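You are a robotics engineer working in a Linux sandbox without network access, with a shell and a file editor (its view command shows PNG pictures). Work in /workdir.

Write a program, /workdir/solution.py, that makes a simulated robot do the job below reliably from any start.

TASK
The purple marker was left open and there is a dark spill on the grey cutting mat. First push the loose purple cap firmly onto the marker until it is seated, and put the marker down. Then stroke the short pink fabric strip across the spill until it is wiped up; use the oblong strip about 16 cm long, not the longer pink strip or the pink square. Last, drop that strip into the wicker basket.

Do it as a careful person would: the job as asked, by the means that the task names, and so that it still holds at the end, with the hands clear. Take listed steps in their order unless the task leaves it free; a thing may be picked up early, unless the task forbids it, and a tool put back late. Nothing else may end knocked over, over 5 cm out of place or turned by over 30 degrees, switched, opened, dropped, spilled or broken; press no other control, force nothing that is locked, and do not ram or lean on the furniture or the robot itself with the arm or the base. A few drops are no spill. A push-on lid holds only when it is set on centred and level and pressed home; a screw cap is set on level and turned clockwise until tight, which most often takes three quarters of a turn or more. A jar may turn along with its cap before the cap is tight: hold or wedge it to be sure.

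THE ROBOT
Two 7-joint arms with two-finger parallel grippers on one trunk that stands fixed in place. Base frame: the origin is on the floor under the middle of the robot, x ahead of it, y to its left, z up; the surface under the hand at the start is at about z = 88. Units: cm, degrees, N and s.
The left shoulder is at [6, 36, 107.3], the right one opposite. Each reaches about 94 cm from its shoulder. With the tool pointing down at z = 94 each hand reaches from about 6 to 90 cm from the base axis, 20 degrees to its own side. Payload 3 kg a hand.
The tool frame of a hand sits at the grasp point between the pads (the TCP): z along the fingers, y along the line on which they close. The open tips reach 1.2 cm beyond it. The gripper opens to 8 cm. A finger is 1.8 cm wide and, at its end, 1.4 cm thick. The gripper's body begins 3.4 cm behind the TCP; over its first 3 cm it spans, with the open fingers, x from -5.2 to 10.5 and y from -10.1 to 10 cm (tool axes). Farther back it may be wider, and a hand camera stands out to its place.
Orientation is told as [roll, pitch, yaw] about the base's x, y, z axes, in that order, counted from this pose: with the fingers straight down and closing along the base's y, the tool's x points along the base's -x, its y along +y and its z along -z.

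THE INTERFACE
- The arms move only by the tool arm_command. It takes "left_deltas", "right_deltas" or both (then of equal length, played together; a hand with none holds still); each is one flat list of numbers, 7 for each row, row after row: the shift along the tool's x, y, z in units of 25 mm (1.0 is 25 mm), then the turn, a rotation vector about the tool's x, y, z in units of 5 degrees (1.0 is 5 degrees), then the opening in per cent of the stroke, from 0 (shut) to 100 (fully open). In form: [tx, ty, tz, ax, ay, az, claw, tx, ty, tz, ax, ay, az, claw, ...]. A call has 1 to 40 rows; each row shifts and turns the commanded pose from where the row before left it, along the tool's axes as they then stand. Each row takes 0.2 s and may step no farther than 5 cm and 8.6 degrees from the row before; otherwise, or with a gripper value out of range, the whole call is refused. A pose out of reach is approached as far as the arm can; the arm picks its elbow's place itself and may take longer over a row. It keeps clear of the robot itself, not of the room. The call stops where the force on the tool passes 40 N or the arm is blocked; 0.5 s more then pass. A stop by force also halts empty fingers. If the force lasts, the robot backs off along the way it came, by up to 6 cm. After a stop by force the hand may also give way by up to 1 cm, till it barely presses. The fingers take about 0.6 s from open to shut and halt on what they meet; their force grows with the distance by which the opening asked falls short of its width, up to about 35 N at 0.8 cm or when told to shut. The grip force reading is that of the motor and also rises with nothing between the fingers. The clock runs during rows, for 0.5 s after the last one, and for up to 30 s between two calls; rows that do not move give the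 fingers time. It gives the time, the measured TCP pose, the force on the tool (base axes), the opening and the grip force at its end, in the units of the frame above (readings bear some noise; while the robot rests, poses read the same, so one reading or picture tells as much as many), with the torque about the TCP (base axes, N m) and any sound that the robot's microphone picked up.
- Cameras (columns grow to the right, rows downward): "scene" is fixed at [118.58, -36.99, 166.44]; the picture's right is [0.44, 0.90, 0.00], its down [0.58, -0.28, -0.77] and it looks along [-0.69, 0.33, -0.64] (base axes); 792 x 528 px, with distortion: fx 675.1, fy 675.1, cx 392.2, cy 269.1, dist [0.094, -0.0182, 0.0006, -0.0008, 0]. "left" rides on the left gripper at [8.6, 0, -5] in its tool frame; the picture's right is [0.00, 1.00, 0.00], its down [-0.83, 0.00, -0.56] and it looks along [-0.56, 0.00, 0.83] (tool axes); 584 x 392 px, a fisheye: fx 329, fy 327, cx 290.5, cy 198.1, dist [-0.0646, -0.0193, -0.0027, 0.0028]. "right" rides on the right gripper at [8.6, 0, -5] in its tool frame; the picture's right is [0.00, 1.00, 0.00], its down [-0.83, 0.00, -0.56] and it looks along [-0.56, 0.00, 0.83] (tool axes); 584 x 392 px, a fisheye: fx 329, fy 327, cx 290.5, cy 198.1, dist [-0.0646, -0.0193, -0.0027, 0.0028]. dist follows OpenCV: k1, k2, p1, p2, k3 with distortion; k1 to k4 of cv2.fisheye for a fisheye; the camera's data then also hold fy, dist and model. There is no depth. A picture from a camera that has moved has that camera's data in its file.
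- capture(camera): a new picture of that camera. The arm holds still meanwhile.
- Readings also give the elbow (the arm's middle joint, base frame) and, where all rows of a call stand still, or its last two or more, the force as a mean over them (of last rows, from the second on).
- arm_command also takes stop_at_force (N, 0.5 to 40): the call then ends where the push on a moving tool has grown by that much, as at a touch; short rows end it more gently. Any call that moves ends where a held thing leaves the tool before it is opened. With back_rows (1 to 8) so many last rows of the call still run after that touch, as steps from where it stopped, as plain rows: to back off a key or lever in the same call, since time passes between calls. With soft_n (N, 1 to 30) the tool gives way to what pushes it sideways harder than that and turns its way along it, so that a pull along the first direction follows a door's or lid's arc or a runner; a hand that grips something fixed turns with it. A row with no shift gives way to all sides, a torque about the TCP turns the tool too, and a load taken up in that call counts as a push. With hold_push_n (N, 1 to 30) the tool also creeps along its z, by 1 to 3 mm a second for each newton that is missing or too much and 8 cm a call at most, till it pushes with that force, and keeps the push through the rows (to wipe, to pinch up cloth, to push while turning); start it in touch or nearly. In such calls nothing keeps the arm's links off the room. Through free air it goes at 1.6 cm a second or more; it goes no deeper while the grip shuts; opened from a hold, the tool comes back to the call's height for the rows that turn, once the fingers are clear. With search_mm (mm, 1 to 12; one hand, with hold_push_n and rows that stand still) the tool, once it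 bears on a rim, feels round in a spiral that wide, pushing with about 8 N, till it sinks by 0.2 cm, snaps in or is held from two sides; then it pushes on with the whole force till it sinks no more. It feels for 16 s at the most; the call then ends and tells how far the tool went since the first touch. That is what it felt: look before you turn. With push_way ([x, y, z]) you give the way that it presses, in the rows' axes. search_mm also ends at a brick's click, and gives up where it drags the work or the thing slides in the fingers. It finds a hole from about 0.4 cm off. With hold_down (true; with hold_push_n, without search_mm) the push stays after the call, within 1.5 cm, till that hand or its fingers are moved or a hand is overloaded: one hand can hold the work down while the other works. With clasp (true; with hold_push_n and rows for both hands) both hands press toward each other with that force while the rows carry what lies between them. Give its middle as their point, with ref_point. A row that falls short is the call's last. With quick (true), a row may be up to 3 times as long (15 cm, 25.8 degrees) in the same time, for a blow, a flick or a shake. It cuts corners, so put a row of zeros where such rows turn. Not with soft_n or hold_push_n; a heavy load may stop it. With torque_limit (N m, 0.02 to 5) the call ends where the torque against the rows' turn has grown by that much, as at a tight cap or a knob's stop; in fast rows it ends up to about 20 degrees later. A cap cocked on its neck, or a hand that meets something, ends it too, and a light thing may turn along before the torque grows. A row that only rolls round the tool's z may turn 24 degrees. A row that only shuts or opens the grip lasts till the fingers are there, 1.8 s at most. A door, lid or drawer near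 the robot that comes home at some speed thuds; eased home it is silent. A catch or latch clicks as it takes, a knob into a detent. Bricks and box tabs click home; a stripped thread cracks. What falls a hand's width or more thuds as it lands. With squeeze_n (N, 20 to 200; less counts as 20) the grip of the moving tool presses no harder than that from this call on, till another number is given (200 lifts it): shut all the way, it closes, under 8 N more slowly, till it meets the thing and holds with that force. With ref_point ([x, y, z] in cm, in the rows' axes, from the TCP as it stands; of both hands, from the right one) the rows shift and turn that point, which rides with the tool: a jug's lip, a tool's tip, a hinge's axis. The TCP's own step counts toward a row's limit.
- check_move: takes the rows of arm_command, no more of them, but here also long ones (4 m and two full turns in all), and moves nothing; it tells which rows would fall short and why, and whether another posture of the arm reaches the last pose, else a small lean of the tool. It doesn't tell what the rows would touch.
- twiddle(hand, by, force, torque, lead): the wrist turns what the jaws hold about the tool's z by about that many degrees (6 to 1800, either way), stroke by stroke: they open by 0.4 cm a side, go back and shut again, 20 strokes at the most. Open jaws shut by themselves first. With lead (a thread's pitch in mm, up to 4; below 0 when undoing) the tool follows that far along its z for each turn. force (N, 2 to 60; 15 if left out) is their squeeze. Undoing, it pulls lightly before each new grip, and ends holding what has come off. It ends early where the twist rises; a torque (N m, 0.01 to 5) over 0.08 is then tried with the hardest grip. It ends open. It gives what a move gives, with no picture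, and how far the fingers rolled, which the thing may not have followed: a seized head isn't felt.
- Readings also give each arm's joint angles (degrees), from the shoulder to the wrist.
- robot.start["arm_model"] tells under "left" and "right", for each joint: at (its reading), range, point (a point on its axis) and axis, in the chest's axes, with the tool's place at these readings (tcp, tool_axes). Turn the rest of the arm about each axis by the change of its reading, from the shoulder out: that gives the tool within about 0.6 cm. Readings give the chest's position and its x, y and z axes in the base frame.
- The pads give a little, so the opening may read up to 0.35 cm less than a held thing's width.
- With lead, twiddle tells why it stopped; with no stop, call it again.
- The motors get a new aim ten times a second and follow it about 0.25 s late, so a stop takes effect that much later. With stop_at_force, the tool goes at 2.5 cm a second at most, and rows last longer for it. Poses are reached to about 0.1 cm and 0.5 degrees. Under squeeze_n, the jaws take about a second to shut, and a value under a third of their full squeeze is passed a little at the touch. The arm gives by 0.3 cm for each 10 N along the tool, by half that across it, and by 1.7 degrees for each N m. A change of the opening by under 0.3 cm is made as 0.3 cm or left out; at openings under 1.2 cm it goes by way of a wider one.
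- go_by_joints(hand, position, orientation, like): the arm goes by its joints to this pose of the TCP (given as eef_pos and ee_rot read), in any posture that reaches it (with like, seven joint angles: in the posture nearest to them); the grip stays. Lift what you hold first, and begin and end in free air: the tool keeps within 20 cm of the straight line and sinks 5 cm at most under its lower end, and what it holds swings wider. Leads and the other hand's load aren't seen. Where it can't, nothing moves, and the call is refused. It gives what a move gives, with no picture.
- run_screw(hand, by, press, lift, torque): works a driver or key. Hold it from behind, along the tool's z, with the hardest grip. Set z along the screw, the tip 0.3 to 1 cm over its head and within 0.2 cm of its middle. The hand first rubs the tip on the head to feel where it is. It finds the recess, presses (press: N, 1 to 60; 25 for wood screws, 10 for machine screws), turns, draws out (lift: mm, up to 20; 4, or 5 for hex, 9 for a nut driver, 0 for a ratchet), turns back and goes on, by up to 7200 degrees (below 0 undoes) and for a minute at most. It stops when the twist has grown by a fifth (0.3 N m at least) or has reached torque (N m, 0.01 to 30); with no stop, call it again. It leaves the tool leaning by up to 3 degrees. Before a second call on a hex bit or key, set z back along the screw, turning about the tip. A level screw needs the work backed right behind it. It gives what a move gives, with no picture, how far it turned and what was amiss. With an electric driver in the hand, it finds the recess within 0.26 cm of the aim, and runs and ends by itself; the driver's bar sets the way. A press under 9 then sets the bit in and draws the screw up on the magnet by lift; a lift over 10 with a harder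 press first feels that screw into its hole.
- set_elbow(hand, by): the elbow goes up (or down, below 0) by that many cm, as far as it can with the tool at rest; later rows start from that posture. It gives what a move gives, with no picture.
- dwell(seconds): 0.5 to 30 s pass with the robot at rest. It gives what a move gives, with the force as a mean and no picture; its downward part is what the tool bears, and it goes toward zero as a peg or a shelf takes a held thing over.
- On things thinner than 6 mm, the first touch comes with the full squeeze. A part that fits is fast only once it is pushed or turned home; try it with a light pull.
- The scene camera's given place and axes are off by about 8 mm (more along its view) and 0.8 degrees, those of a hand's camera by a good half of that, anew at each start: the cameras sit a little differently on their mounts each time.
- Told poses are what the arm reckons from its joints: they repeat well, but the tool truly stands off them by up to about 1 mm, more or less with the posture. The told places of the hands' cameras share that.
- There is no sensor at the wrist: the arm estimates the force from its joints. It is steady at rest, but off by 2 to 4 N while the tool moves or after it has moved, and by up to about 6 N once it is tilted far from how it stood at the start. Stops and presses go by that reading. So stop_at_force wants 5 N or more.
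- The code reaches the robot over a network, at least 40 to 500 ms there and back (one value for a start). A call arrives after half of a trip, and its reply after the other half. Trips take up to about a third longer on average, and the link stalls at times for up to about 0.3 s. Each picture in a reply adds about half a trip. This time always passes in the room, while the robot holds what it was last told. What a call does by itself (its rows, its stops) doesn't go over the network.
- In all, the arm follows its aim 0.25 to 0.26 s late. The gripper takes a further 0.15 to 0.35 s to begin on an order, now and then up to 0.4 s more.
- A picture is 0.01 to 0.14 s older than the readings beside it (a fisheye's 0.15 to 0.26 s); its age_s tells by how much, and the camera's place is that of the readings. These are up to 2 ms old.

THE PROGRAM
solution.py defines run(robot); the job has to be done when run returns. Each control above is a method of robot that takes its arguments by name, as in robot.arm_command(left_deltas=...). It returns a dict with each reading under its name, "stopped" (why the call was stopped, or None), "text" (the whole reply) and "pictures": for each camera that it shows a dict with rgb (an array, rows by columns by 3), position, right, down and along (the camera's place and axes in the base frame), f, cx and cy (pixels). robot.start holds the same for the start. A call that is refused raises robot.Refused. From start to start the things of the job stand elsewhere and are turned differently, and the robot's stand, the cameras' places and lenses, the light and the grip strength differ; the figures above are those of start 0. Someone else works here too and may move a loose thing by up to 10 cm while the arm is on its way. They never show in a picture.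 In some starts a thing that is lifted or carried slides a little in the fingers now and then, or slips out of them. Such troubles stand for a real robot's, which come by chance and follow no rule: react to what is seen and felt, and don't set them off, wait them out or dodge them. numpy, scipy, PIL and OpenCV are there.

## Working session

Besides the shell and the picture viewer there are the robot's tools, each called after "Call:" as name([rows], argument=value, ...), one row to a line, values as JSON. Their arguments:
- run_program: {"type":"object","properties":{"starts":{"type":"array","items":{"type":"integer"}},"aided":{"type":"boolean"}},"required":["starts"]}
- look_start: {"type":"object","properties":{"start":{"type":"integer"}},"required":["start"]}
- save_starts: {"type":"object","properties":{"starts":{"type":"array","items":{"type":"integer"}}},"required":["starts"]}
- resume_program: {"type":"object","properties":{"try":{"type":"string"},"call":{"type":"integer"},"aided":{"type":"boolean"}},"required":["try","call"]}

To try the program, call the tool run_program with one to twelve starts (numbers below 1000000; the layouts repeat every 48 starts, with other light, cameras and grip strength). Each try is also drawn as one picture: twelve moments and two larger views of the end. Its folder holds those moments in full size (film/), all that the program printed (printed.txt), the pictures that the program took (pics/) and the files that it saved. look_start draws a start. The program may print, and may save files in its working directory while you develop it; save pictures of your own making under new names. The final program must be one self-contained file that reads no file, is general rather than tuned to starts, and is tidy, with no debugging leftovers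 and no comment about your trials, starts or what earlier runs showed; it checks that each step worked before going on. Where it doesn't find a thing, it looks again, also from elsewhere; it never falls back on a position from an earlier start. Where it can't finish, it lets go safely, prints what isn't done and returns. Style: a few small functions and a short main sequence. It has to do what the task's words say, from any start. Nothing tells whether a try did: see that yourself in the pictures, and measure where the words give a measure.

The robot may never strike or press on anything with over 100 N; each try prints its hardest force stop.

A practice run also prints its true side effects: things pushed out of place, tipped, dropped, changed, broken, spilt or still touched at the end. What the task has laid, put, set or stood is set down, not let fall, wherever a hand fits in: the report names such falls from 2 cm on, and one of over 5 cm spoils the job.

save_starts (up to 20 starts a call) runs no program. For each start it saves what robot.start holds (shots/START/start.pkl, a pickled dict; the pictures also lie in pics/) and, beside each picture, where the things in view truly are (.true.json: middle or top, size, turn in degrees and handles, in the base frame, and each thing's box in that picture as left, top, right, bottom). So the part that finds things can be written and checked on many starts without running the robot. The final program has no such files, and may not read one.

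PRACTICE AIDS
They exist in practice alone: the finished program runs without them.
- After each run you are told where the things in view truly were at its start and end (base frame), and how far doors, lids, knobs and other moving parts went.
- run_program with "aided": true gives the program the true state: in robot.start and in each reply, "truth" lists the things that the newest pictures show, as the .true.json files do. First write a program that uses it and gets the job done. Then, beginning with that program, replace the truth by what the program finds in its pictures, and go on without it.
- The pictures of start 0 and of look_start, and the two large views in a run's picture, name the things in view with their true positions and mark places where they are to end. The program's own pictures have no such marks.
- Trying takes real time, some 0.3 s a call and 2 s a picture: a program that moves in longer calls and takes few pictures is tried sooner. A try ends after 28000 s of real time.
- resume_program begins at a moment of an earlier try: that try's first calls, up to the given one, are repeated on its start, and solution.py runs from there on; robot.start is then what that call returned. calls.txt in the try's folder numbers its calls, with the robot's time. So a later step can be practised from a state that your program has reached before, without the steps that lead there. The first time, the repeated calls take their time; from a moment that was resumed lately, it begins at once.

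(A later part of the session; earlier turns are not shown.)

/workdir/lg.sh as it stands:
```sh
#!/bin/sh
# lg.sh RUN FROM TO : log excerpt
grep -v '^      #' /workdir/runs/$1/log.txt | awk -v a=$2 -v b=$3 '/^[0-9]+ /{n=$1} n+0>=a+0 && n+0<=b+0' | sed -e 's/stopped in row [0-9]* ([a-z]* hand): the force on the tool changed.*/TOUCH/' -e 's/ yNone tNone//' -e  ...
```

Call:
run_program(starts=[15,22,24,25,26,27,28], aided=true)

```text
start 15: the program ran to its end; ended at 151 s after 79 calls; force stops 0; side effects: none; picture: runs/020_start15/film.png
truly, at the start (base frame, cm): purple fabric marker middle [40.7, 10.2, 88.5], turned -87.0 degrees; short pink fabric strip middle [77.6, 15.5, 88.3], its own corners [[74.6, 23.5, 88.3], [74.3, 7.5, 88.3], [80.6, 7.5, 88.3], [80.9, 23.5, 88.3]], 100% lying open; wicker basket middle [40.7, -24.2, 93.5], turned -68.0 degrees; thread tension dial middle [74.0, -30.2, 112.3], turned to 90.0 degrees (shut 0.0, open 180.0); blue star square middle [56.9, -12.8, 88.0], its own corners [[50.4, -7.9, 88.0], [52.1, -19.2, 88.0], [63.4, -17.6, 88.0], [61.7, -6.3, 88.0]], 100% lying open; start and stop key middle [74.6, -29.5, 105.5], slid to -0.0 (shut 0.0, open 0.3); green dotted scrap middle [38.8, -19.5, 88.8], its own corners [[34.4, -19.0, 88.8], [39.6, -23.7, 88.8], [43.1, -20.1, 88.9], [37.9, -15.3, 88.8]], 100% lying open; backstitch key middle [74.8, -31.9, 105.5], slid to -0.0 (shut 0.0, open 0.3); purple marker cap middle [35.7, 20.0, 89.8], turned -86.0 degrees; bobbin middle [69.7, -17.4, 88.6], turned -86.0 degrees; pink flower square middle [57.3, -26.8, 88.0], its own corners [[51.9, -20.7, 88.0], [51.3, -32.1, 88.0], [62.6, -32.9, 88.0], [63.3, -21.5, 88.0]], 100% lying open; red dotted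 scrap middle [43.4, -28.4, 88.8], its own corners [[41.7, -24.4, 88.8], [40.2, -31.3, 88.8], [45.1, -32.4, 88.8], [46.6, -25.6, 88.9]], 100% lying open; needle bar middle [78.9, -30.9, 102.9], slid to 0.0 (shut 0.0, open 3.0); bobbin cover middle [72.3, -31.3, 95.5], slid to 0.0 (shut 0.0, open 3.4); bobbin middle [73.9, -18.3, 88.6], turned -86.0 degrees; presser bar middle [80.6, -30.7, 102.3], slid to 0.8 (shut 0.0, open 0.8)
truly, at the end (base frame, cm): purple fabric marker middle [38.5, 9.9, 88.6], turned -86.0 degrees; short pink fabric strip middle [39.5, -24.7, 89.8], its own corners [[35.9, -21.1, 88.8], [39.6, -25.6, 88.9], [39.5, -26.4, 88.8], [39.5, -22.4, 88.9]], 32% lying open; wicker basket middle [40.7, -24.2, 93.5], turned -68.0 degrees; green dotted scrap middle [38.7, -19.3, 88.8], its own corners [[34.4, -18.7, 88.8], [39.5, -23.5, 88.8], [43.0, -19.9, 88.9], [37.9, -15.1, 88.8]], 100% lying open; red dotted scrap middle [43.4, -28.4, 88.8], its own corners [[41.7, -24.4, 88.8], [40.2, -31.3, 88.8], [45.1, -32.4, 88.8], [46.6, -25.6, 88.9]], 100% lying open; thread tension dial middle [74.0, -30.2, 112.3], turned to 90.0 degrees (shut 0.0, open 180.0); pink flower square middle [57.3, -26.8, 88.0], its own corners [[51.9, -20.7, 88.0], [51.3, -32.1, 88.0], [62.6, -32.9, 88.0], [63.3, -21.5, 88.0]], 100% lying open; blue star square middle [56.9, -12.8, 88.0], its own corners [[50.4, -7.9, 88.0], [52.1, -19.2, 88.0], [63.4, -17.6, 88.0], [61.7, -6.3, 88.0]], 100% lying open; bobbin cover middle [72.3, -31.3, 95.5], slid to 0.0 (shut 0.0, open 3.4); blue and cream quilt unit middle [70.1, 59.8, 88.3], its own corners [[56.2, 64.5, 88.3], [57.0, 53.5, 88.3], [83.5, 55.3, 88.3], [82.8, 66.1, 88.3]], 100% lying open; clear quilting ruler middle [66.9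, 66.2, 88.5], turned -86.0 degrees; bobbin middle [74.3, -31.2, 94.7], turned -86.0 degrees; bobbin middle [69.7, -17.4, 88.6], turned -86.0 degrees
truly, parts that move: thread tension dial turns from 0 (shut) to 180 (open) degrees: 90 at the start, 90 to 90 on the way, 90 at the end; start and stop key slides from 0 (shut) to 3 (open) mm: -0 at the start, -0 to -0 on the way, -0 at the end; backstitch key slides from 0 (shut) to 3 (open) mm: -0 at the start, -0 to -0 on the way, -0 at the end; needle bar slides from 0 (shut) to 30 (open) mm: 0 at the start, 0 to 0 on the way, 0 at the end; bobbin cover slides from 0 (shut) to 34 (open) mm: 0 at the start, 0 to 0 on the way, 0 at the end; presser bar slides from 0 (shut) to 8 (open) mm: 8 at the start, 8 to 8 on the way, 8 at the end; sewing speed slider slides from 0 (shut) to 44 (open) mm: 0 at the start, 0 to 0 on the way, 0 at the end; stitch length dial turns from 0 (shut) to 180 (open) degrees: 60 at the start, 60 to 60 on the way, 60 at the end
[79 t150] Done.

start 22: the program ran to its end; ended at 196 s after 93 calls; force stops 0; side effects: none; picture: runs/020_start22/film.png
truly, at the start (base frame, cm): purple fabric marker middle [40.3, 18.7, 88.5], turned -87.0 degrees; short pink fabric strip middle [77.2, 23.8, 88.3], its own corners [[74.2, 31.8, 88.3], [73.8, 15.9, 88.3], [80.1, 15.8, 88.3], [80.5, 31.8, 88.3]], 100% lying open; wicker basket middle [43.0, -39.0, 93.5], turned -13.0 degrees; thread tension dial middle [73.5, -21.8, 112.3], turned to 90.0 degrees (shut 0.0, open 180.0); start and stop key middle [74.0, -21.2, 105.5], slid to -0.0 (shut 0.0, open 0.3); backstitch key middle [74.2, -23.6, 105.5], slid to -0.0 (shut 0.0, open 0.3); needle bar middle [78.3, -22.6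, 102.9], slid to 0.0 (shut 0.0, open 3.0); sewing speed slider middle [74.5, -38.2, 112.6], slid to 0.0 (shut 0.0, open 4.4); presser bar middle [80.0, -22.4, 102.3], slid to 0.8 (shut 0.0, open 0.8); bobbin cover middle [71.7, -22.9, 95.5], slid to 0.0 (shut 0.0, open 3.4); blue star square middle [56.4, -4.4, 88.0], its own corners [[49.9, 0.5, 88.0], [51.6, -10.8, 88.0], [62.8, -9.2, 88.0], [61.2, 2.0, 88.0]], 100% lying open; pink flower square middle [56.7, -18.4, 88.0], its own corners [[51.4, -12.3, 88.0], [50.7, -23.7, 88.0], [62.0, -24.5, 88.0], [62.7, -13.1, 88.0]], 100% lying open; bobbin middle [73.7, -22.8, 94.7], turned -87.0 degrees; presser foot middle [79.4, -22.5, 97.3], slid to -0.0 (shut 0.0, open 0.4); bobbin middle [69.1, -9.1, 88.6], turned -87.0 degrees; thread spool middle [82.8, -41.8, 119.8], turned -87.0 degrees
truly, at the end (base frame, cm): purple fabric marker middle [38.0, 18.4, 88.6], turned -88.0 degrees; short pink fabric strip middle [40.5, -38.3, 89.7], its own corners [[38.6, -33.9, 88.8], [37.5, -35.3, 88.9], [39.1, -36.6, 88.9], [44.6, -35.5, 89.0]], 44% lying open; wicker basket middle [43.0, -39.0, 93.5], turned -13.0 degrees; red dotted scrap middle [48.2, -39.2, 88.8], its own corners [[43.9, -38.2, 88.8], [48.6, -43.4, 88.8], [52.4, -40.1, 88.8], [47.7, -34.9, 88.8]], 100% lying open; green dotted scrap middle [38.2, -37.8, 88.8], its own corners [[35.2, -41.0, 88.8], [42.1, -39.5, 88.8], [41.1, -34.6, 88.8], [34.3, -36.1, 88.8]], 100% lying open; thread tension dial middle [73.5, -21.8, 112.3], turned to 90.0 degrees (shut 0.0, open 180.0); stitch length dial middle [73.3, -50.3, 103.0], turned to 60.0 degrees (shut 0.0, open 180.0); bobbin winder shaft middle [79.9, -49.5, 117.4], turned to 0.0 degrees (shut 0.0, open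 360.0); bobbin winder lever middle [80.1, -52.4, 118.0], slid to 0.0 (shut 0.0, open 1.2); thread spool middle [82.8, -41.8, 119.8], turned -87.0 degrees; feed dog switch middle [70.8, -33.5, 92.8], slid to 0.0 (shut 0.0, open 2.0); pink flower square middle [56.7, -18.4, 88.0], its own corners [[51.4, -12.3, 88.0], [50.7, -23.7, 88.0], [62.0, -24.5, 88.0], [62.7, -13.1, 88.0]], 100% lying open; bobbin cover middle [71.7, -22.9, 95.5], slid to 0.0 (shut 0.0, open 3.4); sewing machine middle [80.3, -36.0, 105.7], turned -87.0 degrees; sewing machine power switch middle [71.9, -51.5, 92.8], turned to -10.0 degrees (shut -10.0, open 10.0); needle bar middle [78.3, -22.6, 102.9], slid to 0.0 (shut 0.0, open 3.0)
truly, parts that move: thread tension dial turns from 0 (shut) to 180 (open) degrees: 90 at the start, 90 to 90 on the way, 90 at the end; start and stop key slides from 0 (shut) to 3 (open) mm: -0 at the start, -0 to -0 on the way, -0 at the end; backstitch key slides from 0 (shut) to 3 (open) mm: -0 at the start, -0 to -0 on the way, -0 at the end; needle bar slides from 0 (shut) to 30 (open) mm: 0 at the start, 0 to 0 on the way, 0 at the end; sewing speed slider slides from 0 (shut) to 44 (open) mm: 0 at the start, 0 to 0 on the way, 0 at the end; presser bar slides from 0 (shut) to 8 (open) mm: 8 at the start, 8 to 8 on the way, 8 at the end; bobbin cover slides from 0 (shut) to 34 (open) mm: 0 at the start, 0 to 0 on the way, 0 at the end; presser foot slides from 0 (shut) to 4 (open) mm: -0 at the start, -0 to -0 on the way, -0 at the end
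[24 t37] Trying to cap the marker and put it down: the fingers did not close on it.
[93 t195] Done.

start 24: the program ran to its end; ended at 166 s after 79 calls; force stops 0; side effects: none; picture: runs/020_start24/film.png
truly, at the start (base frame, cm): purple fabric marker middle [39.9, 9.9, 88.5], turned -86.0 degrees; short pink fabric strip middle [76.7, 15.6, 88.3], its own corners [[73.6, 23.6, 88.3], [73.5, 7.6, 88.3], [79.8, 7.6, 88.3], [80.0, 23.7, 88.3]], 100% lying open; wicker basket middle [41.4, -35.3, 93.5], turned 52.0 degrees; thread tension dial middle [73.7, -30.1, 112.3], turned to 90.0 degrees (shut 0.0, open 180.0); thread take-up lever middle [75.1, -33.7, 114.1], slid to 0.0 (shut -0.1, open 4.0); start and stop key middle [74.3, -29.5, 105.5], slid to -0.0 (shut 0.0, open 0.3); backstitch key middle [74.4, -31.8, 105.5], slid to -0.0 (shut 0.0, open 0.3); needle bar middle [78.5, -30.8, 102.9], slid to 0.0 (shut 0.0, open 3.0); sewing speed slider middle [75.0, -46.5, 112.6], slid to 0.0 (shut 0.0, open 4.4); presser bar middle [80.2, -30.6, 102.3], slid to 0.8 (shut 0.0, open 0.8); purple marker cap middle [34.8, 19.6, 89.8], turned -86.0 degrees; bobbin cover middle [72.0, -31.2, 95.5], slid to 0.0 (shut 0.0, open 3.4); bobbin middle [73.9, -31.1, 94.7], turned -86.0 degrees; blue star square middle [56.4, -12.9, 88.0], its own corners [[49.8, -8.1, 88.0], [51.6, -19.4, 88.0], [62.9, -17.7, 88.0], [61.1, -6.4, 88.0]], 100% lying open; presser foot middle [79.7, -30.6, 97.3], slid to -0.0 (shut 0.0, open 0.4); pink flower square middle [56.9, -26.9, 88.0], its own corners [[51.5, -20.9, 88.0], [51.0, -32.3, 88.0], [62.3, -32.9, 88.0], [62.9, -21.5, 88.0]], 100% lying open
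truly, at the end (base frame, cm): purple fabric marker middle [35.6, 9.5, 88.6], turned -86.0 degrees; short pink fabric strip middle [42.5, -35.0, 89.9], its own corners [[38.8, -36.9, 89.6], [41.7, -37.5, 89.6], [41.1, -35.7, 88.8], [40.5, -31.0, 88.9]], 36% lying open; wicker basket middle [41.4, -35.3, 93.5], turned 52.0 degrees; red dotted scrap middle [43.8, -30.4, 88.9], its own corners [[41.1, -33.8, 88.8], [47.9, -31.9, 88.9], [46.6, -27.1, 88.9], [39.8, -29.0, 88.9]], 100% lying open; green dotted scrap middle [38.2, -39.2, 88.8], its own corners [[39.8, -43.2, 88.8], [41.4, -36.4, 88.8], [36.6, -35.1, 88.8], [34.9, -41.9, 88.8]], 100% lying open; thread tension dial middle [73.7, -30.1, 112.3], turned to 90.0 degrees (shut 0.0, open 180.0); thread take-up lever middle [75.1, -33.7, 114.1], slid to 0.0 (shut -0.1, open 4.0); sewing speed slider middle [75.0, -46.5, 112.6], slid to 0.0 (shut 0.0, open 4.4); backstitch key middle [74.4, -31.8, 105.5], slid to -0.0 (shut 0.0, open 0.3); start and stop key middle [74.3, -29.5, 105.5], slid to -0.0 (shut 0.0, open 0.3); pink flower square middle [56.9, -26.9, 88.0], its own corners [[51.5, -20.9, 88.0], [51.0, -32.3, 88.0], [62.3, -32.9, 88.0], [62.9, -21.5, 88.0]], 100% lying open; bobbin cover middle [72.0, -31.2, 95.5], slid to 0.0 (shut 0.0, open 3.4); blue and cream quilt unit middle [68.8, 59.8, 88.3], its own corners [[54.8, 64.3, 88.3], [55.8, 53.4, 88.3], [82.3, 55.4, 88.3], [81.4, 66.3, 88.3]], 100% lying open; needle bar middle [78.5, -30.8, 102.9], slid to 0.0 (shut 0.0, open 3.0); feed dog switch middle [71.2, -41.8, 92.8], slid to 0.0 (shut 0.0, open 2.0); clear quilting ruler middle [65.5, 66.2, 88.5], turned -86.0 degrees
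truly, parts that move: thread tension dial turns from 0 (shut) to 180 (open) degrees: 90 at the start, 90 to 90 on the way, 90 at the end; thread take-up lever slides from -1 (shut) to 40 (open) mm: 0 at the start, 0 to 0 on the way, 0 at the end; start and stop key slides from 0 (shut) to 3 (open) mm: -0 at the start, -0 to -0 on the way, -0 at the end; backstitch key slides from 0 (shut) to 3 (open) mm: -0 at the start, -0 to -0 on the way, -0 at the end; needle bar slides from 0 (shut) to 30 (open) mm: 0 at the start, 0 to 0 on the way, 0 at the end; sewing speed slider slides from 0 (shut) to 44 (open) mm: 0 at the start, 0 to 0 on the way, 0 at the end; presser bar slides from 0 (shut) to 8 (open) mm: 8 at the start, 8 to 8 on the way, 8 at the end; bobbin cover slides from 0 (shut) to 34 (open) mm: 0 at the start, 0 to 0 on the way, 0 at the end
[79 t166] Done.

start 25: the program ran to its end; ended at 209 s after 108 calls; force stops 0; side effects: none; picture: runs/020_start25/film.png
truly, at the start (base frame, cm): purple fabric marker middle [38.2, 10.2, 88.5], turned -89.0 degrees; short pink fabric strip middle [75.3, 13.7, 88.3], its own corners [[72.7, 21.8, 88.3], [71.6, 5.8, 88.3], [77.9, 5.5, 88.3], [79.0, 21.5, 88.3]], 100% lying open; wicker basket middle [32.6, -37.5, 93.5], turned 100.0 degrees; thread tension dial middle [69.5, -31.8, 112.3], turned to 90.0 degrees (shut 0.0, open 180.0); start and stop key middle [70.1, -31.2, 105.5], slid to -0.0 (shut 0.0, open 0.3); backstitch key middle [70.1, -33.6, 105.5], slid to -0.0 (shut 0.0, open 0.3); needle bar middle [74.3, -32.8, 102.9], slid to 0.0 (shut 0.0, open 3.0); presser bar middle [76.0, -32.7, 102.3], slid to 0.8 (shut 0.0, open 0.8); bobbin cover middle [67.7, -32.8, 95.5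], slid to 0.0 (shut 0.0, open 3.4); sewing speed slider middle [69.7, -48.2, 112.6], slid to 0.0 (shut 0.0, open 4.4); bobbin middle [69.7, -32.8, 94.7], turned -89.0 degrees; presser foot middle [75.4, -32.7, 97.3], slid to -0.0 (shut 0.0, open 0.4); pink flower square middle [52.9, -27.6, 88.0], its own corners [[47.9, -21.3, 88.0], [46.6, -32.6, 88.0], [57.9, -33.9, 88.0], [59.2, -22.6, 88.0]], 100% lying open; blue star square middle [53.2, -13.6, 88.0], its own corners [[47.0, -8.4, 88.0], [48.1, -19.7, 88.0], [59.4, -18.7, 88.0], [58.3, -7.4, 88.0]], 100% lying open; bobbin middle [65.7, -18.9, 88.6], turned -89.0 degrees; bobbin middle [70.0, -20.0, 88.6], turned -89.0 degrees
truly, at the end (base frame, cm): purple fabric marker middle [35.9, 10.4, 88.6], turned -91.0 degrees; short pink fabric strip middle [33.1, -37.8, 89.5], its own corners [[28.4, -36.5, 89.1], [28.8, -36.4, 89.9], [30.5, -38.0, 89.3], [34.0, -33.9, 88.8]], 37% lying open; wicker basket middle [32.6, -37.5, 93.5], turned 100.0 degrees; green dotted scrap middle [33.4, -42.5, 88.8], its own corners [[37.5, -43.9, 88.8], [33.4, -38.3, 88.8], [29.3, -41.1, 88.8], [33.4, -46.8, 88.8]], 100% lying open; red dotted scrap middle [30.7, -32.6, 88.8], its own corners [[31.6, -36.9, 88.8], [34.4, -30.5, 88.8], [29.9, -28.4, 88.8], [27.1, -34.8, 88.8]], 100% lying open; thread tension dial middle [69.5, -31.8, 112.3], turned to 90.0 degrees (shut 0.0, open 180.0); pink flower square middle [52.9, -27.6, 88.0], its own corners [[47.9, -21.3, 88.0], [46.6, -32.6, 88.0], [57.9, -33.9, 88.0], [59.2, -22.6, 88.0]], 100% lying open; blue and cream quilt unit middle [70.0, 58.3, 88.3], its own corners [[56.4, 63.6, 88.3], [56.7, 52.6, 88.3], [83.2, 53.0, 88.3], [83.0, 63.9, 88.3]], 100% lying open; clear quilting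 ruler middle [67.2, 64.8, 88.5], turned -89.0 degrees; bobbin cover middle [67.7, -32.8, 95.5], slid to 0.0 (shut 0.0, open 3.4); feed dog switch middle [66.3, -43.3, 92.8], slid to 0.0 (shut 0.0, open 2.0)
truly, parts that move: thread tension dial turns from 0 (shut) to 180 (open) degrees: 90 at the start, 90 to 90 on the way, 90 at the end; start and stop key slides from 0 (shut) to 3 (open) mm: -0 at the start, -0 to -0 on the way, -0 at the end; backstitch key slides from 0 (shut) to 3 (open) mm: -0 at the start, -0 to -0 on the way, -0 at the end; needle bar slides from 0 (shut) to 30 (open) mm: 0 at the start, 0 to 0 on the way, 0 at the end; presser bar slides from 0 (shut) to 8 (open) mm: 8 at the start, 8 to 8 on the way, 8 at the end; bobbin cover slides from 0 (shut) to 34 (open) mm: 0 at the start, 0 to 0 on the way, 0 at the end; sewing speed slider slides from 0 (shut) to 44 (open) mm: 0 at the start, 0 to 0 on the way, 0 at the end; presser foot slides from 0 (shut) to 4 (open) mm: -0 at the start, -0 to -0 on the way, -0 at the end
[24 t37] Trying to cap the marker and put it down: the fingers did not close on it.
[50 t88] Trying to cap the marker and put it down: a held thing slipped out of the fingers.
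[108 t209] Done.

start 26: the program ran to its end; ended at 152 s after 85 calls; force stops 1, the hardest at 824 N; side effects: none; picture: runs/020_start26/film.png
truly, at the start (base frame, cm): purple fabric marker middle [41.8, 14.4, 88.5], turned -94.0 degrees; short pink fabric strip middle [79.0, 14.6, 88.3], its own corners [[77.1, 23.0, 88.3], [74.7, 7.2, 88.3], [80.9, 6.3, 88.3], [83.4, 22.1, 88.3]], 100% lying open; wicker basket middle [40.5, -21.1, 93.5], turned 96.0 degrees; thread tension dial middle [69.3, -30.2, 112.3], turned to 90.0 degrees (shut 0.0, open 180.0); purple marker cap middle [38.1, 24.7, 89.8], turned -94.0 degrees; start and stop key middle [70.0, -29.6, 105.5], slid to -0.0 (shut 0.0, open 0.3); backstitch key middle [69.8, -32.0, 105.5], slid to -0.0 (shut 0.0, open 0.3); blue star square middle [54.7, -10.6, 88.0], its own corners [[48.9, -4.9, 88.0], [49.1, -16.3, 88.0], [60.5, -16.3, 88.0], [60.3, -4.9, 88.0]], 100% lying open; red dotted scrap middle [38.9, -16.1, 88.8], its own corners [[39.4, -20.5, 88.8], [42.7, -14.3, 88.9], [38.4, -11.8, 88.8], [35.0, -18.0, 88.8]], 100% lying open; needle bar middle [74.0, -31.6, 102.9], slid to 0.0 (shut 0.0, open 3.0)
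truly, at the end (base frame, cm): purple fabric marker middle [36.4, 36.2, 88.5], turned 65.0 degrees; short pink fabric strip middle [79.0, 14.6, 88.3], its own corners [[77.1, 23.0, 88.3], [74.7, 7.2, 88.3], [80.9, 6.3, 88.3], [83.4, 22.1, 88.3]], 100% lying open; wicker basket middle [40.5, -21.1, 93.5], turned 96.0 degrees; sewing speed slider middle [68.2, -46.5, 112.6], slid to 0.0 (shut 0.0, open 4.4); stitch length dial middle [65.5, -58.4, 103.0], turned to 60.0 degrees (shut 0.0, open 180.0); bobbin winder shaft middle [72.1, -58.4, 117.4], turned to 0.0 degrees (shut 0.0, open 360.0); bobbin winder lever middle [71.9, -61.3, 118.0], slid to 0.0 (shut 0.0, open 1.2); thread spool middle [76.0, -51.2, 119.8], turned -94.0 degrees; thread tension dial middle [69.3, -30.2, 112.3], turned to 90.0 degrees (shut 0.0, open 180.0); backstitch key middle [69.8, -32.0, 105.5], slid to -0.0 (shut 0.0, open 0.3); sewing machine middle [74.3, -45.0, 105.7], turned -94.0 degrees; sewing machine power switch middle [63.9, -59.3, 92.8], turned to -10.0 degrees (shut -10.0, open 10.0); feed dog switch middle [65.2, -41.4, 92.8], slid to 0.0 (shut 0.0, open 2.0); start and stop key middle [70.0, -29.6, 105.5], slid to -0.0 (shut 0.0, open 0.3); bobbin cover middle [67.4, -31.0, 95.5], slid to 0.0 (shut 0.0, open 3.4); green dotted scrap middle [41.0, -26.0, 88.8], its own corners [[45.0, -27.7, 88.9], [41.3, -21.8, 88.8], [37.0, -24.3, 88.8], [40.7, -30.3, 88.8]], 100% lying open
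truly, parts that move: thread tension dial turns from 0 (shut) to 180 (open) degrees: 90 at the start, 90 to 90 on the way, 90 at the end; start and stop key slides from 0 (shut) to 3 (open) mm: -0 at the start, -0 to -0 on the way, -0 at the end; backstitch key slides from 0 (shut) to 3 (open) mm: -0 at the start, -0 to -0 on the way, -0 at the end; needle bar slides from 0 (shut) to 30 (open) mm: 0 at the start, 0 to 0 on the way, 0 at the end; sewing speed slider slides from 0 (shut) to 44 (open) mm: 0 at the start, 0 to 0 on the way, 0 at the end; stitch length dial turns from 0 (shut) to 180 (open) degrees: 60 at the start, 60 to 60 on the way, 60 at the end; bobbin winder shaft turns from 0 (shut) to 360 (open) degrees: 0 at the start, 0 to 0 on the way, 0 at the end; bobbin winder lever slides from 0 (shut) to 12 (open) mm: 0 at the start, 0 to 0 on the way, 0 at the end
[24 t38] Trying to cap the marker and put it down: the fingers did not close on it.
[30 t49] Trying to cap the marker and put it down: the right hand did not get where it should.
[36 t60] Trying to cap the marker and put it down: the right hand did not get where it should.
[42 t71] Trying to cap the marker and put it down: the right hand did not get where it should.
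[48 t82] Trying to cap the marker and put it down: the right hand did not get where it should.
[54 t92] Trying to cap the marker and put it down: the right hand did not get where it should.
[60 t103] Trying to cap the marker and put it down: the right hand did not get where it should.
[66 t113] Trying to cap the marker and put it down: the right hand did not get where it should.
[72 t124] Trying to cap the marker and put it down: the right hand did not get where it should.
[78 t134] Trying to cap the marker and put it down: the right hand did not get where it should.
[78 t134] Not done: cap the marker and put it down; wipe up the spill; drop the strip into the basket

start 27: the program ran to its end; ended at 162 s after 79 calls; force stops 0; side effects: none; picture: runs/020_start27/film.png
truly, at the start (base frame, cm): purple fabric marker middle [41.3, 1.0, 88.5], turned -95.0 degrees; short pink fabric strip middle [78.5, 0.9, 88.3], its own corners [[76.7, 9.2, 88.3], [74.1, -6.5, 88.3], [80.3, -7.5, 88.3], [83.0, 8.3, 88.3]], 100% lying open; wicker basket middle [34.6, -27.6, 93.5], turned -31.0 degrees; thread tension dial middle [68.3, -43.8, 112.3], turned to 90.0 degrees (shut 0.0, open 180.0); start and stop key middle [69.0, -43.3, 105.5], slid to -0.0 (shut 0.0, open 0.3); thread take-up lever middle [69.2, -47.6, 114.1], slid to 0.0 (shut -0.1, open 4.0); blue star square middle [53.9, -24.1, 88.0], its own corners [[48.1, -18.4, 88.0], [48.2, -29.7, 88.0], [59.5, -29.8, 88.0], [59.5, -18.4, 88.0]], 100% lying open; red dotted scrap middle [39.3, -29.5, 88.9], its own corners [[35.6, -27.2, 88.8], [38.4, -33.6, 88.9], [43.0, -31.7, 88.9], [40.2, -25.3, 88.9]], 100% lying open; backstitch key middle [68.8, -45.6, 105.5], slid to -0.0 (shut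 0.0, open 0.3); purple marker cap middle [37.7, 11.4, 89.8], turned -95.0 degrees; pink flower square middle [52.2, -38.0, 88.0], its own corners [[47.8, -31.2, 88.0], [45.5, -42.4, 88.0], [56.6, -44.7, 88.0], [58.9, -33.6, 88.0]], 100% lying open; green dotted scrap middle [30.3, -25.0, 88.8], its own corners [[26.5, -27.1, 88.8], [33.4, -27.9, 88.8], [34.1, -22.9, 88.8], [27.1, -22.1, 88.8]], 100% lying open; bobbin middle [65.8, -30.6, 88.6], turned -95.0 degrees; needle bar middle [73.0, -45.3, 102.9], slid to 0.0 (shut 0.0, open 3.0); bobbin cover middle [66.4, -44.6, 95.5], slid to 0.0 (shut 0.0, open 3.4); presser bar middle [74.7, -45.3, 102.3], slid to 0.8 (shut 0.0, open 0.8)
truly, at the end (base frame, cm): purple fabric marker middle [39.3, 0.9, 88.6], turned -94.0 degrees; short pink fabric strip middle [35.1, -30.7, 89.8], its own corners [[32.0, -26.8, 90.8], [32.2, -29.8, 89.7], [36.2, -29.6, 88.8], [37.8, -26.5, 88.9]], 45% lying open; wicker basket middle [34.6, -27.6, 93.5], turned -31.0 degrees; red dotted scrap middle [39.3, -29.4, 88.9], its own corners [[35.6, -27.1, 88.8], [38.3, -33.5, 88.9], [43.0, -31.7, 88.9], [40.3, -25.2, 88.9]], 100% lying open; green dotted scrap middle [30.3, -25.0, 88.8], its own corners [[26.4, -27.1, 88.8], [33.4, -27.9, 88.8], [34.1, -22.9, 88.8], [27.1, -22.1, 88.8]], 100% lying open; blue star square middle [53.9, -24.1, 88.0], its own corners [[48.1, -18.4, 88.0], [48.2, -29.7, 88.0], [59.5, -29.8, 88.0], [59.5, -18.4, 88.0]], 100% lying open; pink flower square middle [52.2, -38.0, 88.0], its own corners [[47.8, -31.2, 88.0], [45.5, -42.4, 88.0], [56.6, -44.7, 88.0], [58.9, -33.6, 88.0]], 100% lying open; bobbin cover middle [66.4, -44.6, 95.5], slid to 0.0 (shut 0.0, open 3.4); purple marker cap middle [44.9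, 0.4, 88.6], turned 87.0 degrees; clear quilting ruler middle [75.4, 52.6, 88.5], turned -95.0 degrees; bobbin middle [65.8, -30.6, 88.6], turned -95.0 degrees
truly, parts that move: thread tension dial turns from 0 (shut) to 180 (open) degrees: 90 at the start, 90 to 90 on the way, 90 at the end; start and stop key slides from 0 (shut) to 3 (open) mm: -0 at the start, -0 to -0 on the way, -0 at the end; thread take-up lever slides from -1 (shut) to 40 (open) mm: 0 at the start, 0 to 0 on the way, 0 at the end; backstitch key slides from 0 (shut) to 3 (open) mm: -0 at the start, -0 to -0 on the way, -0 at the end; needle bar slides from 0 (shut) to 30 (open) mm: 0 at the start, 0 to 0 on the way, 0 at the end; bobbin cover slides from 0 (shut) to 34 (open) mm: 0 at the start, 0 to 0 on the way, 0 at the end; presser bar slides from 0 (shut) to 8 (open) mm: 8 at the start, 8 to 8 on the way, 8 at the end; sewing speed slider slides from 0 (shut) to 44 (open) mm: 0 at the start, 0 to 0 on the way, 0 at the end
[79 t162] Done.

start 28: the program ran to its end; ended at 157 s after 79 calls; force stops 0; side effects: none; picture: runs/020_start28/film.png
truly, at the start (base frame, cm): purple fabric marker middle [41.4, 8.7, 88.5], turned -88.0 degrees; short pink fabric strip middle [78.3, 13.2, 88.3], its own corners [[75.5, 21.3, 88.3], [74.9, 5.3, 88.3], [81.2, 5.1, 88.3], [81.9, 21.2, 88.3]], 100% lying open; wicker basket middle [48.1, -43.2, 93.5], turned -79.0 degrees; thread tension dial middle [73.8, -32.4, 112.3], turned to 90.0 degrees (shut 0.0, open 180.0); thread take-up lever middle [75.1, -36.0, 114.1], slid to 0.0 (shut -0.1, open 4.0); start and stop key middle [74.4, -31.8, 105.5], slid to -0.0 (shut 0.0, open 0.3); backstitch key middle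 [74.5, -34.2, 105.5], slid to -0.0 (shut 0.0, open 0.3); purple marker cap middle [36.5, 18.6, 89.8], turned -88.0 degrees; needle bar middle [78.6, -33.2, 102.9], slid to 0.0 (shut 0.0, open 3.0); sewing speed slider middle [74.5, -48.8, 112.6], slid to 0.0 (shut 0.0, open 4.4); presser bar middle [80.3, -33.1, 102.3], slid to 0.8 (shut 0.0, open 0.8); bobbin cover middle [72.0, -33.5, 95.5], slid to 0.0 (shut 0.0, open 3.4); blue star square middle [57.0, -14.6, 88.0], its own corners [[50.7, -9.6, 88.0], [52.1, -20.9, 88.0], [63.4, -19.6, 88.0], [61.9, -8.3, 88.0]], 100% lying open; bobbin middle [74.0, -33.4, 94.7], turned -88.0 degrees; pink flower square middle [57.1, -28.6, 88.0], its own corners [[51.9, -22.4, 88.0], [51.0, -33.8, 88.0], [62.3, -34.8, 88.0], [63.2, -23.5, 88.0]], 100% lying open; presser foot middle [79.8, -33.1, 97.3], slid to -0.0 (shut 0.0, open 0.4)
truly, at the end (base frame, cm): purple fabric marker middle [39.4, 8.6, 88.6], turned -88.0 degrees; short pink fabric strip middle [47.6, -42.7, 89.7], its own corners [[42.9, -41.0, 88.8], [44.6, -44.5, 89.5], [46.9, -43.1, 88.8], [45.2, -41.3, 89.0]], 41% lying open; wicker basket middle [48.1, -43.2, 93.5], turned -79.0 degrees; backstitch key middle [74.5, -34.2, 105.5], slid to -0.0 (shut 0.0, open 0.3); start and stop key middle [74.4, -31.8, 105.5], slid to -0.0 (shut 0.0, open 0.3); red dotted scrap middle [50.1, -48.0, 88.8], its own corners [[49.2, -43.7, 88.8], [46.4, -50.1, 88.8], [50.9, -52.2, 88.8], [53.7, -45.8, 88.9]], 100% lying open; green dotted scrap middle [47.2, -38.3, 88.9], its own corners [[43.1, -36.9, 88.9], [47.2, -42.5, 88.8], [51.3, -39.7, 88.9], [47.2, -34.0, 88.9]], 100% lying open; stitch length dial middle [73.2, -60.8, 103.0], turned to 60.0 degrees (shut 0.0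, open 180.0); thread spool middle [82.8, -52.5, 119.8], turned -88.0 degrees; bobbin winder shaft middle [79.8, -60.2, 117.4], turned to 0.0 degrees (shut 0.0, open 360.0); feed dog switch middle [70.9, -44.0, 92.8], slid to 0.0 (shut 0.0, open 2.0); bobbin cover middle [72.0, -33.5, 95.5], slid to 0.0 (shut 0.0, open 3.4); bobbin winder lever middle [79.9, -63.1, 118.0], slid to 0.0 (shut 0.0, open 1.2); pink flower square middle [57.1, -28.6, 88.0], its own corners [[51.9, -22.4, 88.0], [51.0, -33.8, 88.0], [62.3, -34.8, 88.0], [63.2, -23.5, 88.0]], 100% lying open; sewing machine middle [80.4, -46.6, 105.7], turned -88.0 degrees; bobbin middle [74.0, -33.4, 94.7], turned -88.0 degrees
truly, parts that move: thread tension dial turns from 0 (shut) to 180 (open) degrees: 90 at the start, 90 to 90 on the way, 90 at the end; thread take-up lever slides from -1 (shut) to 40 (open) mm: 0 at the start, 0 to 0 on the way, 0 at the end; start and stop key slides from 0 (shut) to 3 (open) mm: -0 at the start, -0 to -0 on the way, -0 at the end; backstitch key slides from 0 (shut) to 3 (open) mm: -0 at the start, -0 to -0 on the way, -0 at the end; needle bar slides from 0 (shut) to 30 (open) mm: 0 at the start, 0 to 0 on the way, 0 at the end; sewing speed slider slides from 0 (shut) to 44 (open) mm: 0 at the start, 0 to 0 on the way, 0 at the end; presser bar slides from 0 (shut) to 8 (open) mm: 8 at the start, 8 to 8 on the way, 8 at the end; bobbin cover slides from 0 (shut) to 34 (open) mm: 0 at the start, 0 to 0 on the way, 0 at the end
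[79 t156] Done.
```

```bash
cd /workdir && grep -v '^      #' runs/020_start26/log.txt | awk '/^[0-9]+ /{n=$1} n>=20 && n<=36' | sed 's/close_marker>//; s/ | strip.*//; s/ | bask.*//' | cut -c1-420; for s in 22 24 25; do echo "$s: $(grep TRUE runs/020_start$s/log.txt | grep -o 'mk [^ ]* y[-0-9.]*' | uniq | head -8 | tr '\n' ' ')"; done; ./lg.sh 020_start24 0 3 120 | grep "see_marker\|see_spill\|see_cap"
```

```text
20 t30.9 R take_marker>pick>travel rows 1  [42.07,14.31,96.44] [-0.2,0.0,-3.9] F [1.3,0.0,-1.5] gap 1.21 3.04 gf 0.0 q [37,20,18,110,-8,52,63] 
21 t34.5 R take_marker>pick rows 4 {'stop_at_force': 8} [42.08,14.42,89.67] [0.2,-0.1,-3.9] F [2.4,0.4,2.7] gap 1.21 3.04 gf 0.1 q [40,26,15,112,-9,44,64] 
22 t35.9 R take_marker>pick>grip rows 1  [43.24,17.56,94.77] [6.4,-3.7,-4.0] F [2.0,0.0,-1.9] gap 1.21 0.0 gf 0.8 q [40,23,16,109,-9,41,65] stops so far: 1, the hardest at 824 N; stopped in row 1 (right hand): the force on the tool passed its limit at 824 N (the readings are from after the stop); the commanded pose is now the m
23 t37.0 R take_marker>pick>grip rows 1  [43.23,17.5,94.85] [6.4,-3.9,-3.9] F [0.0,0.8,-1.1] gap 1.21 3.0 gf 0.1 q [41,23,16,109,-9,41,65] stops so far: 1, the hardest at 824 N
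24 t38.0 R take_marker>pick>rise rows 1  [43.23,17.51,96.55] [6.5,-3.9,-3.9] F [1.4,0.1,-0.5] gap 1.21 3.0 gf 0.2 q [40,21,16,109,-8,43,64] stops so far: 1, the hardest at 824 N
!! Trying to cap the marker and put it down: the fingers did not close on it.
25 t38.9 L take_marker>stand_by>travel rows 1  [42.02,54.04,96.49] [-0.2,-0.1,0.0] F [-0.6,0.0,0.9] gap 1.21 3.0 gf 31.6 q [-11,-16,-16,153,-6,43,-22] stops so far: 1, the hardest at 824 N
26 t42.5 R take_marker>find_basket>search>look_down_on>travel rows 13  [40.77,-20.77,120.96] [0.0,20.0,0.0] F [0.8,0.9,-1.8] gap 1.21 3.0 gf 0.1 q [20,-20,-1,117,7,102,20] stops so far: 1, the hardest at 824 N
27 capture right take_marker>find_basket>search>look_down_on
      TRUE mk [36.4,36.2,88.5] y65.0 t90
      -> see_basket ([40.8,-20.8,99.0] [-0.12,0.99,0.0]) 0.2s
28 t46.6 R take_marker>approach>travel rows 10  [42.07,14.31,103.09] [0.3,-0.1,-3.7] F [1.2,1.6,-0.5] gap 1.21 3.0 gf 0.1 q [36,15,20,106,-6,60,62] stops so far: 1, the hardest at 824 N
29 capture right take_marker>approach
      TRUE mk [36.4,36.2,88.5] y65.0 t90
      -> see_marker ([36.1,36.04,88.55] [0.91,-0.41,0.0]) 0.0s
30 t48.8 R take_marker>approach>travel rows 6  [37.31,30.39,102.97] [-0.5,0.2,-19.9] F [1.2,-0.2,-1.9] gap 1.21 3.0 gf 0.0 q [52,38,19,70,-12,74,90] right hand out of reach, approached as far as the arm can: row 5 (row 5: the arm would meet the other arm; short by 1.4 cm and 1.0 degrees); stops so far: 1, the hardest at 824 N
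!! Trying to cap the marker and put it down: the right hand did not get where it should.
31 t49.8 L take_marker>stand_by>travel rows 1  [41.99,54.0,96.48] [0.3,0.2,0.0] F [0.2,0.2,-1.6] gap 1.21 3.0 gf 31.2 q [-11,-16,-16,153,-7,43,-21] stops so far: 1, the hardest at 824 N
32 t54.3 R take_marker>find_basket>search>look_down_on>travel rows 15  [40.81,-20.76,120.8] [0.2,20.0,0.2] F [0.8,2.3,-1.2] gap 1.21 3.0 gf 0.0 q [22,-20,-2,117,6,101,20] stops so far: 1, the hardest at 824 N
33 capture right take_marker>find_basket>search>look_down_on
      TRUE mk [36.4,36.2,88.5] y65.0 t90
      -> see_basket ([40.8,-20.8,99.0] [-0.12,0.99,0.0]) 0.2s
34 t57.7 R take_marker>approach>travel rows 10  [42.05,14.29,102.98] [-0.3,0.0,-4.0] F [0.2,-0.5,-1.4] gap 1.21 3.0 gf 0.0 q [37,15,19,106,-6,60,62] stops so far: 1, the hardest at 824 N
35 capture right take_marker>approach
      TRUE mk [36.4,36.2,88.5] y65.0 t90
      -> see_marker ([36.07,36.18,88.55] [0.91,-0.41,0.0]) 0.0s
36 t60.3 R take_marker>approach>travel rows 7  [37.26,30.06,103.02] [0.4,-0.1,-19.3] F [1.1,1.7,-1.7] gap 1.21 3.0 gf 0.0 q [52,37,18,73,-11,72,89] right hand out of reach, approached as far as the arm can: row 6 (row 6: the arm would meet the other arm; short by 1.8 cm and 2.0 degrees); stops so far: 1, the hardest at 824 N
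!! Trying to cap the marker and put it down: the right hand did not get where it should.
22: mk [40.3,18.7,88.5] y-87.0 mk [39.0,27.3,88.5] y-85.0 mk [52.0,10.2,101.9] y-72.0 mk [38.0,18.4,88.6] y-88.0 
24: mk [39.9,9.9,88.5] y-86.0 mk [52.1,10.2,102.2] y-10.0 mk [35.6,9.5,88.6] y-86.0 
25: mk [38.2,10.2,88.5] y-89.0 mk [37.6,16.8,88.6] y-92.0 mk [37.6,16.9,88.5] y-89.0 mk [52.1,10.1,102.1] y26.0 mk [44.7,11.0,88.8] y-54.0 mk [35.9,10.4,88.6] y-91.0 
      -> see_marker None 0.0s
      -> see_marker None 0.0s
      -> see_marker ([41.91,8.91,88.55] [1.0,0.05,0.0]) 0.0s
      -> see_marker ([39.76,9.79,88.55] [1.0,0.06,0.0]) 0.0s
      -> see_cap ([34.55,19.55,89.8] [-0.0,-0.0,-1.0]) 0.0s
      -> see_spill ([56.47,16.98,88.3] [0.02,1.0,0.0] [4.18,3.96] 11.68) 0.0s
```

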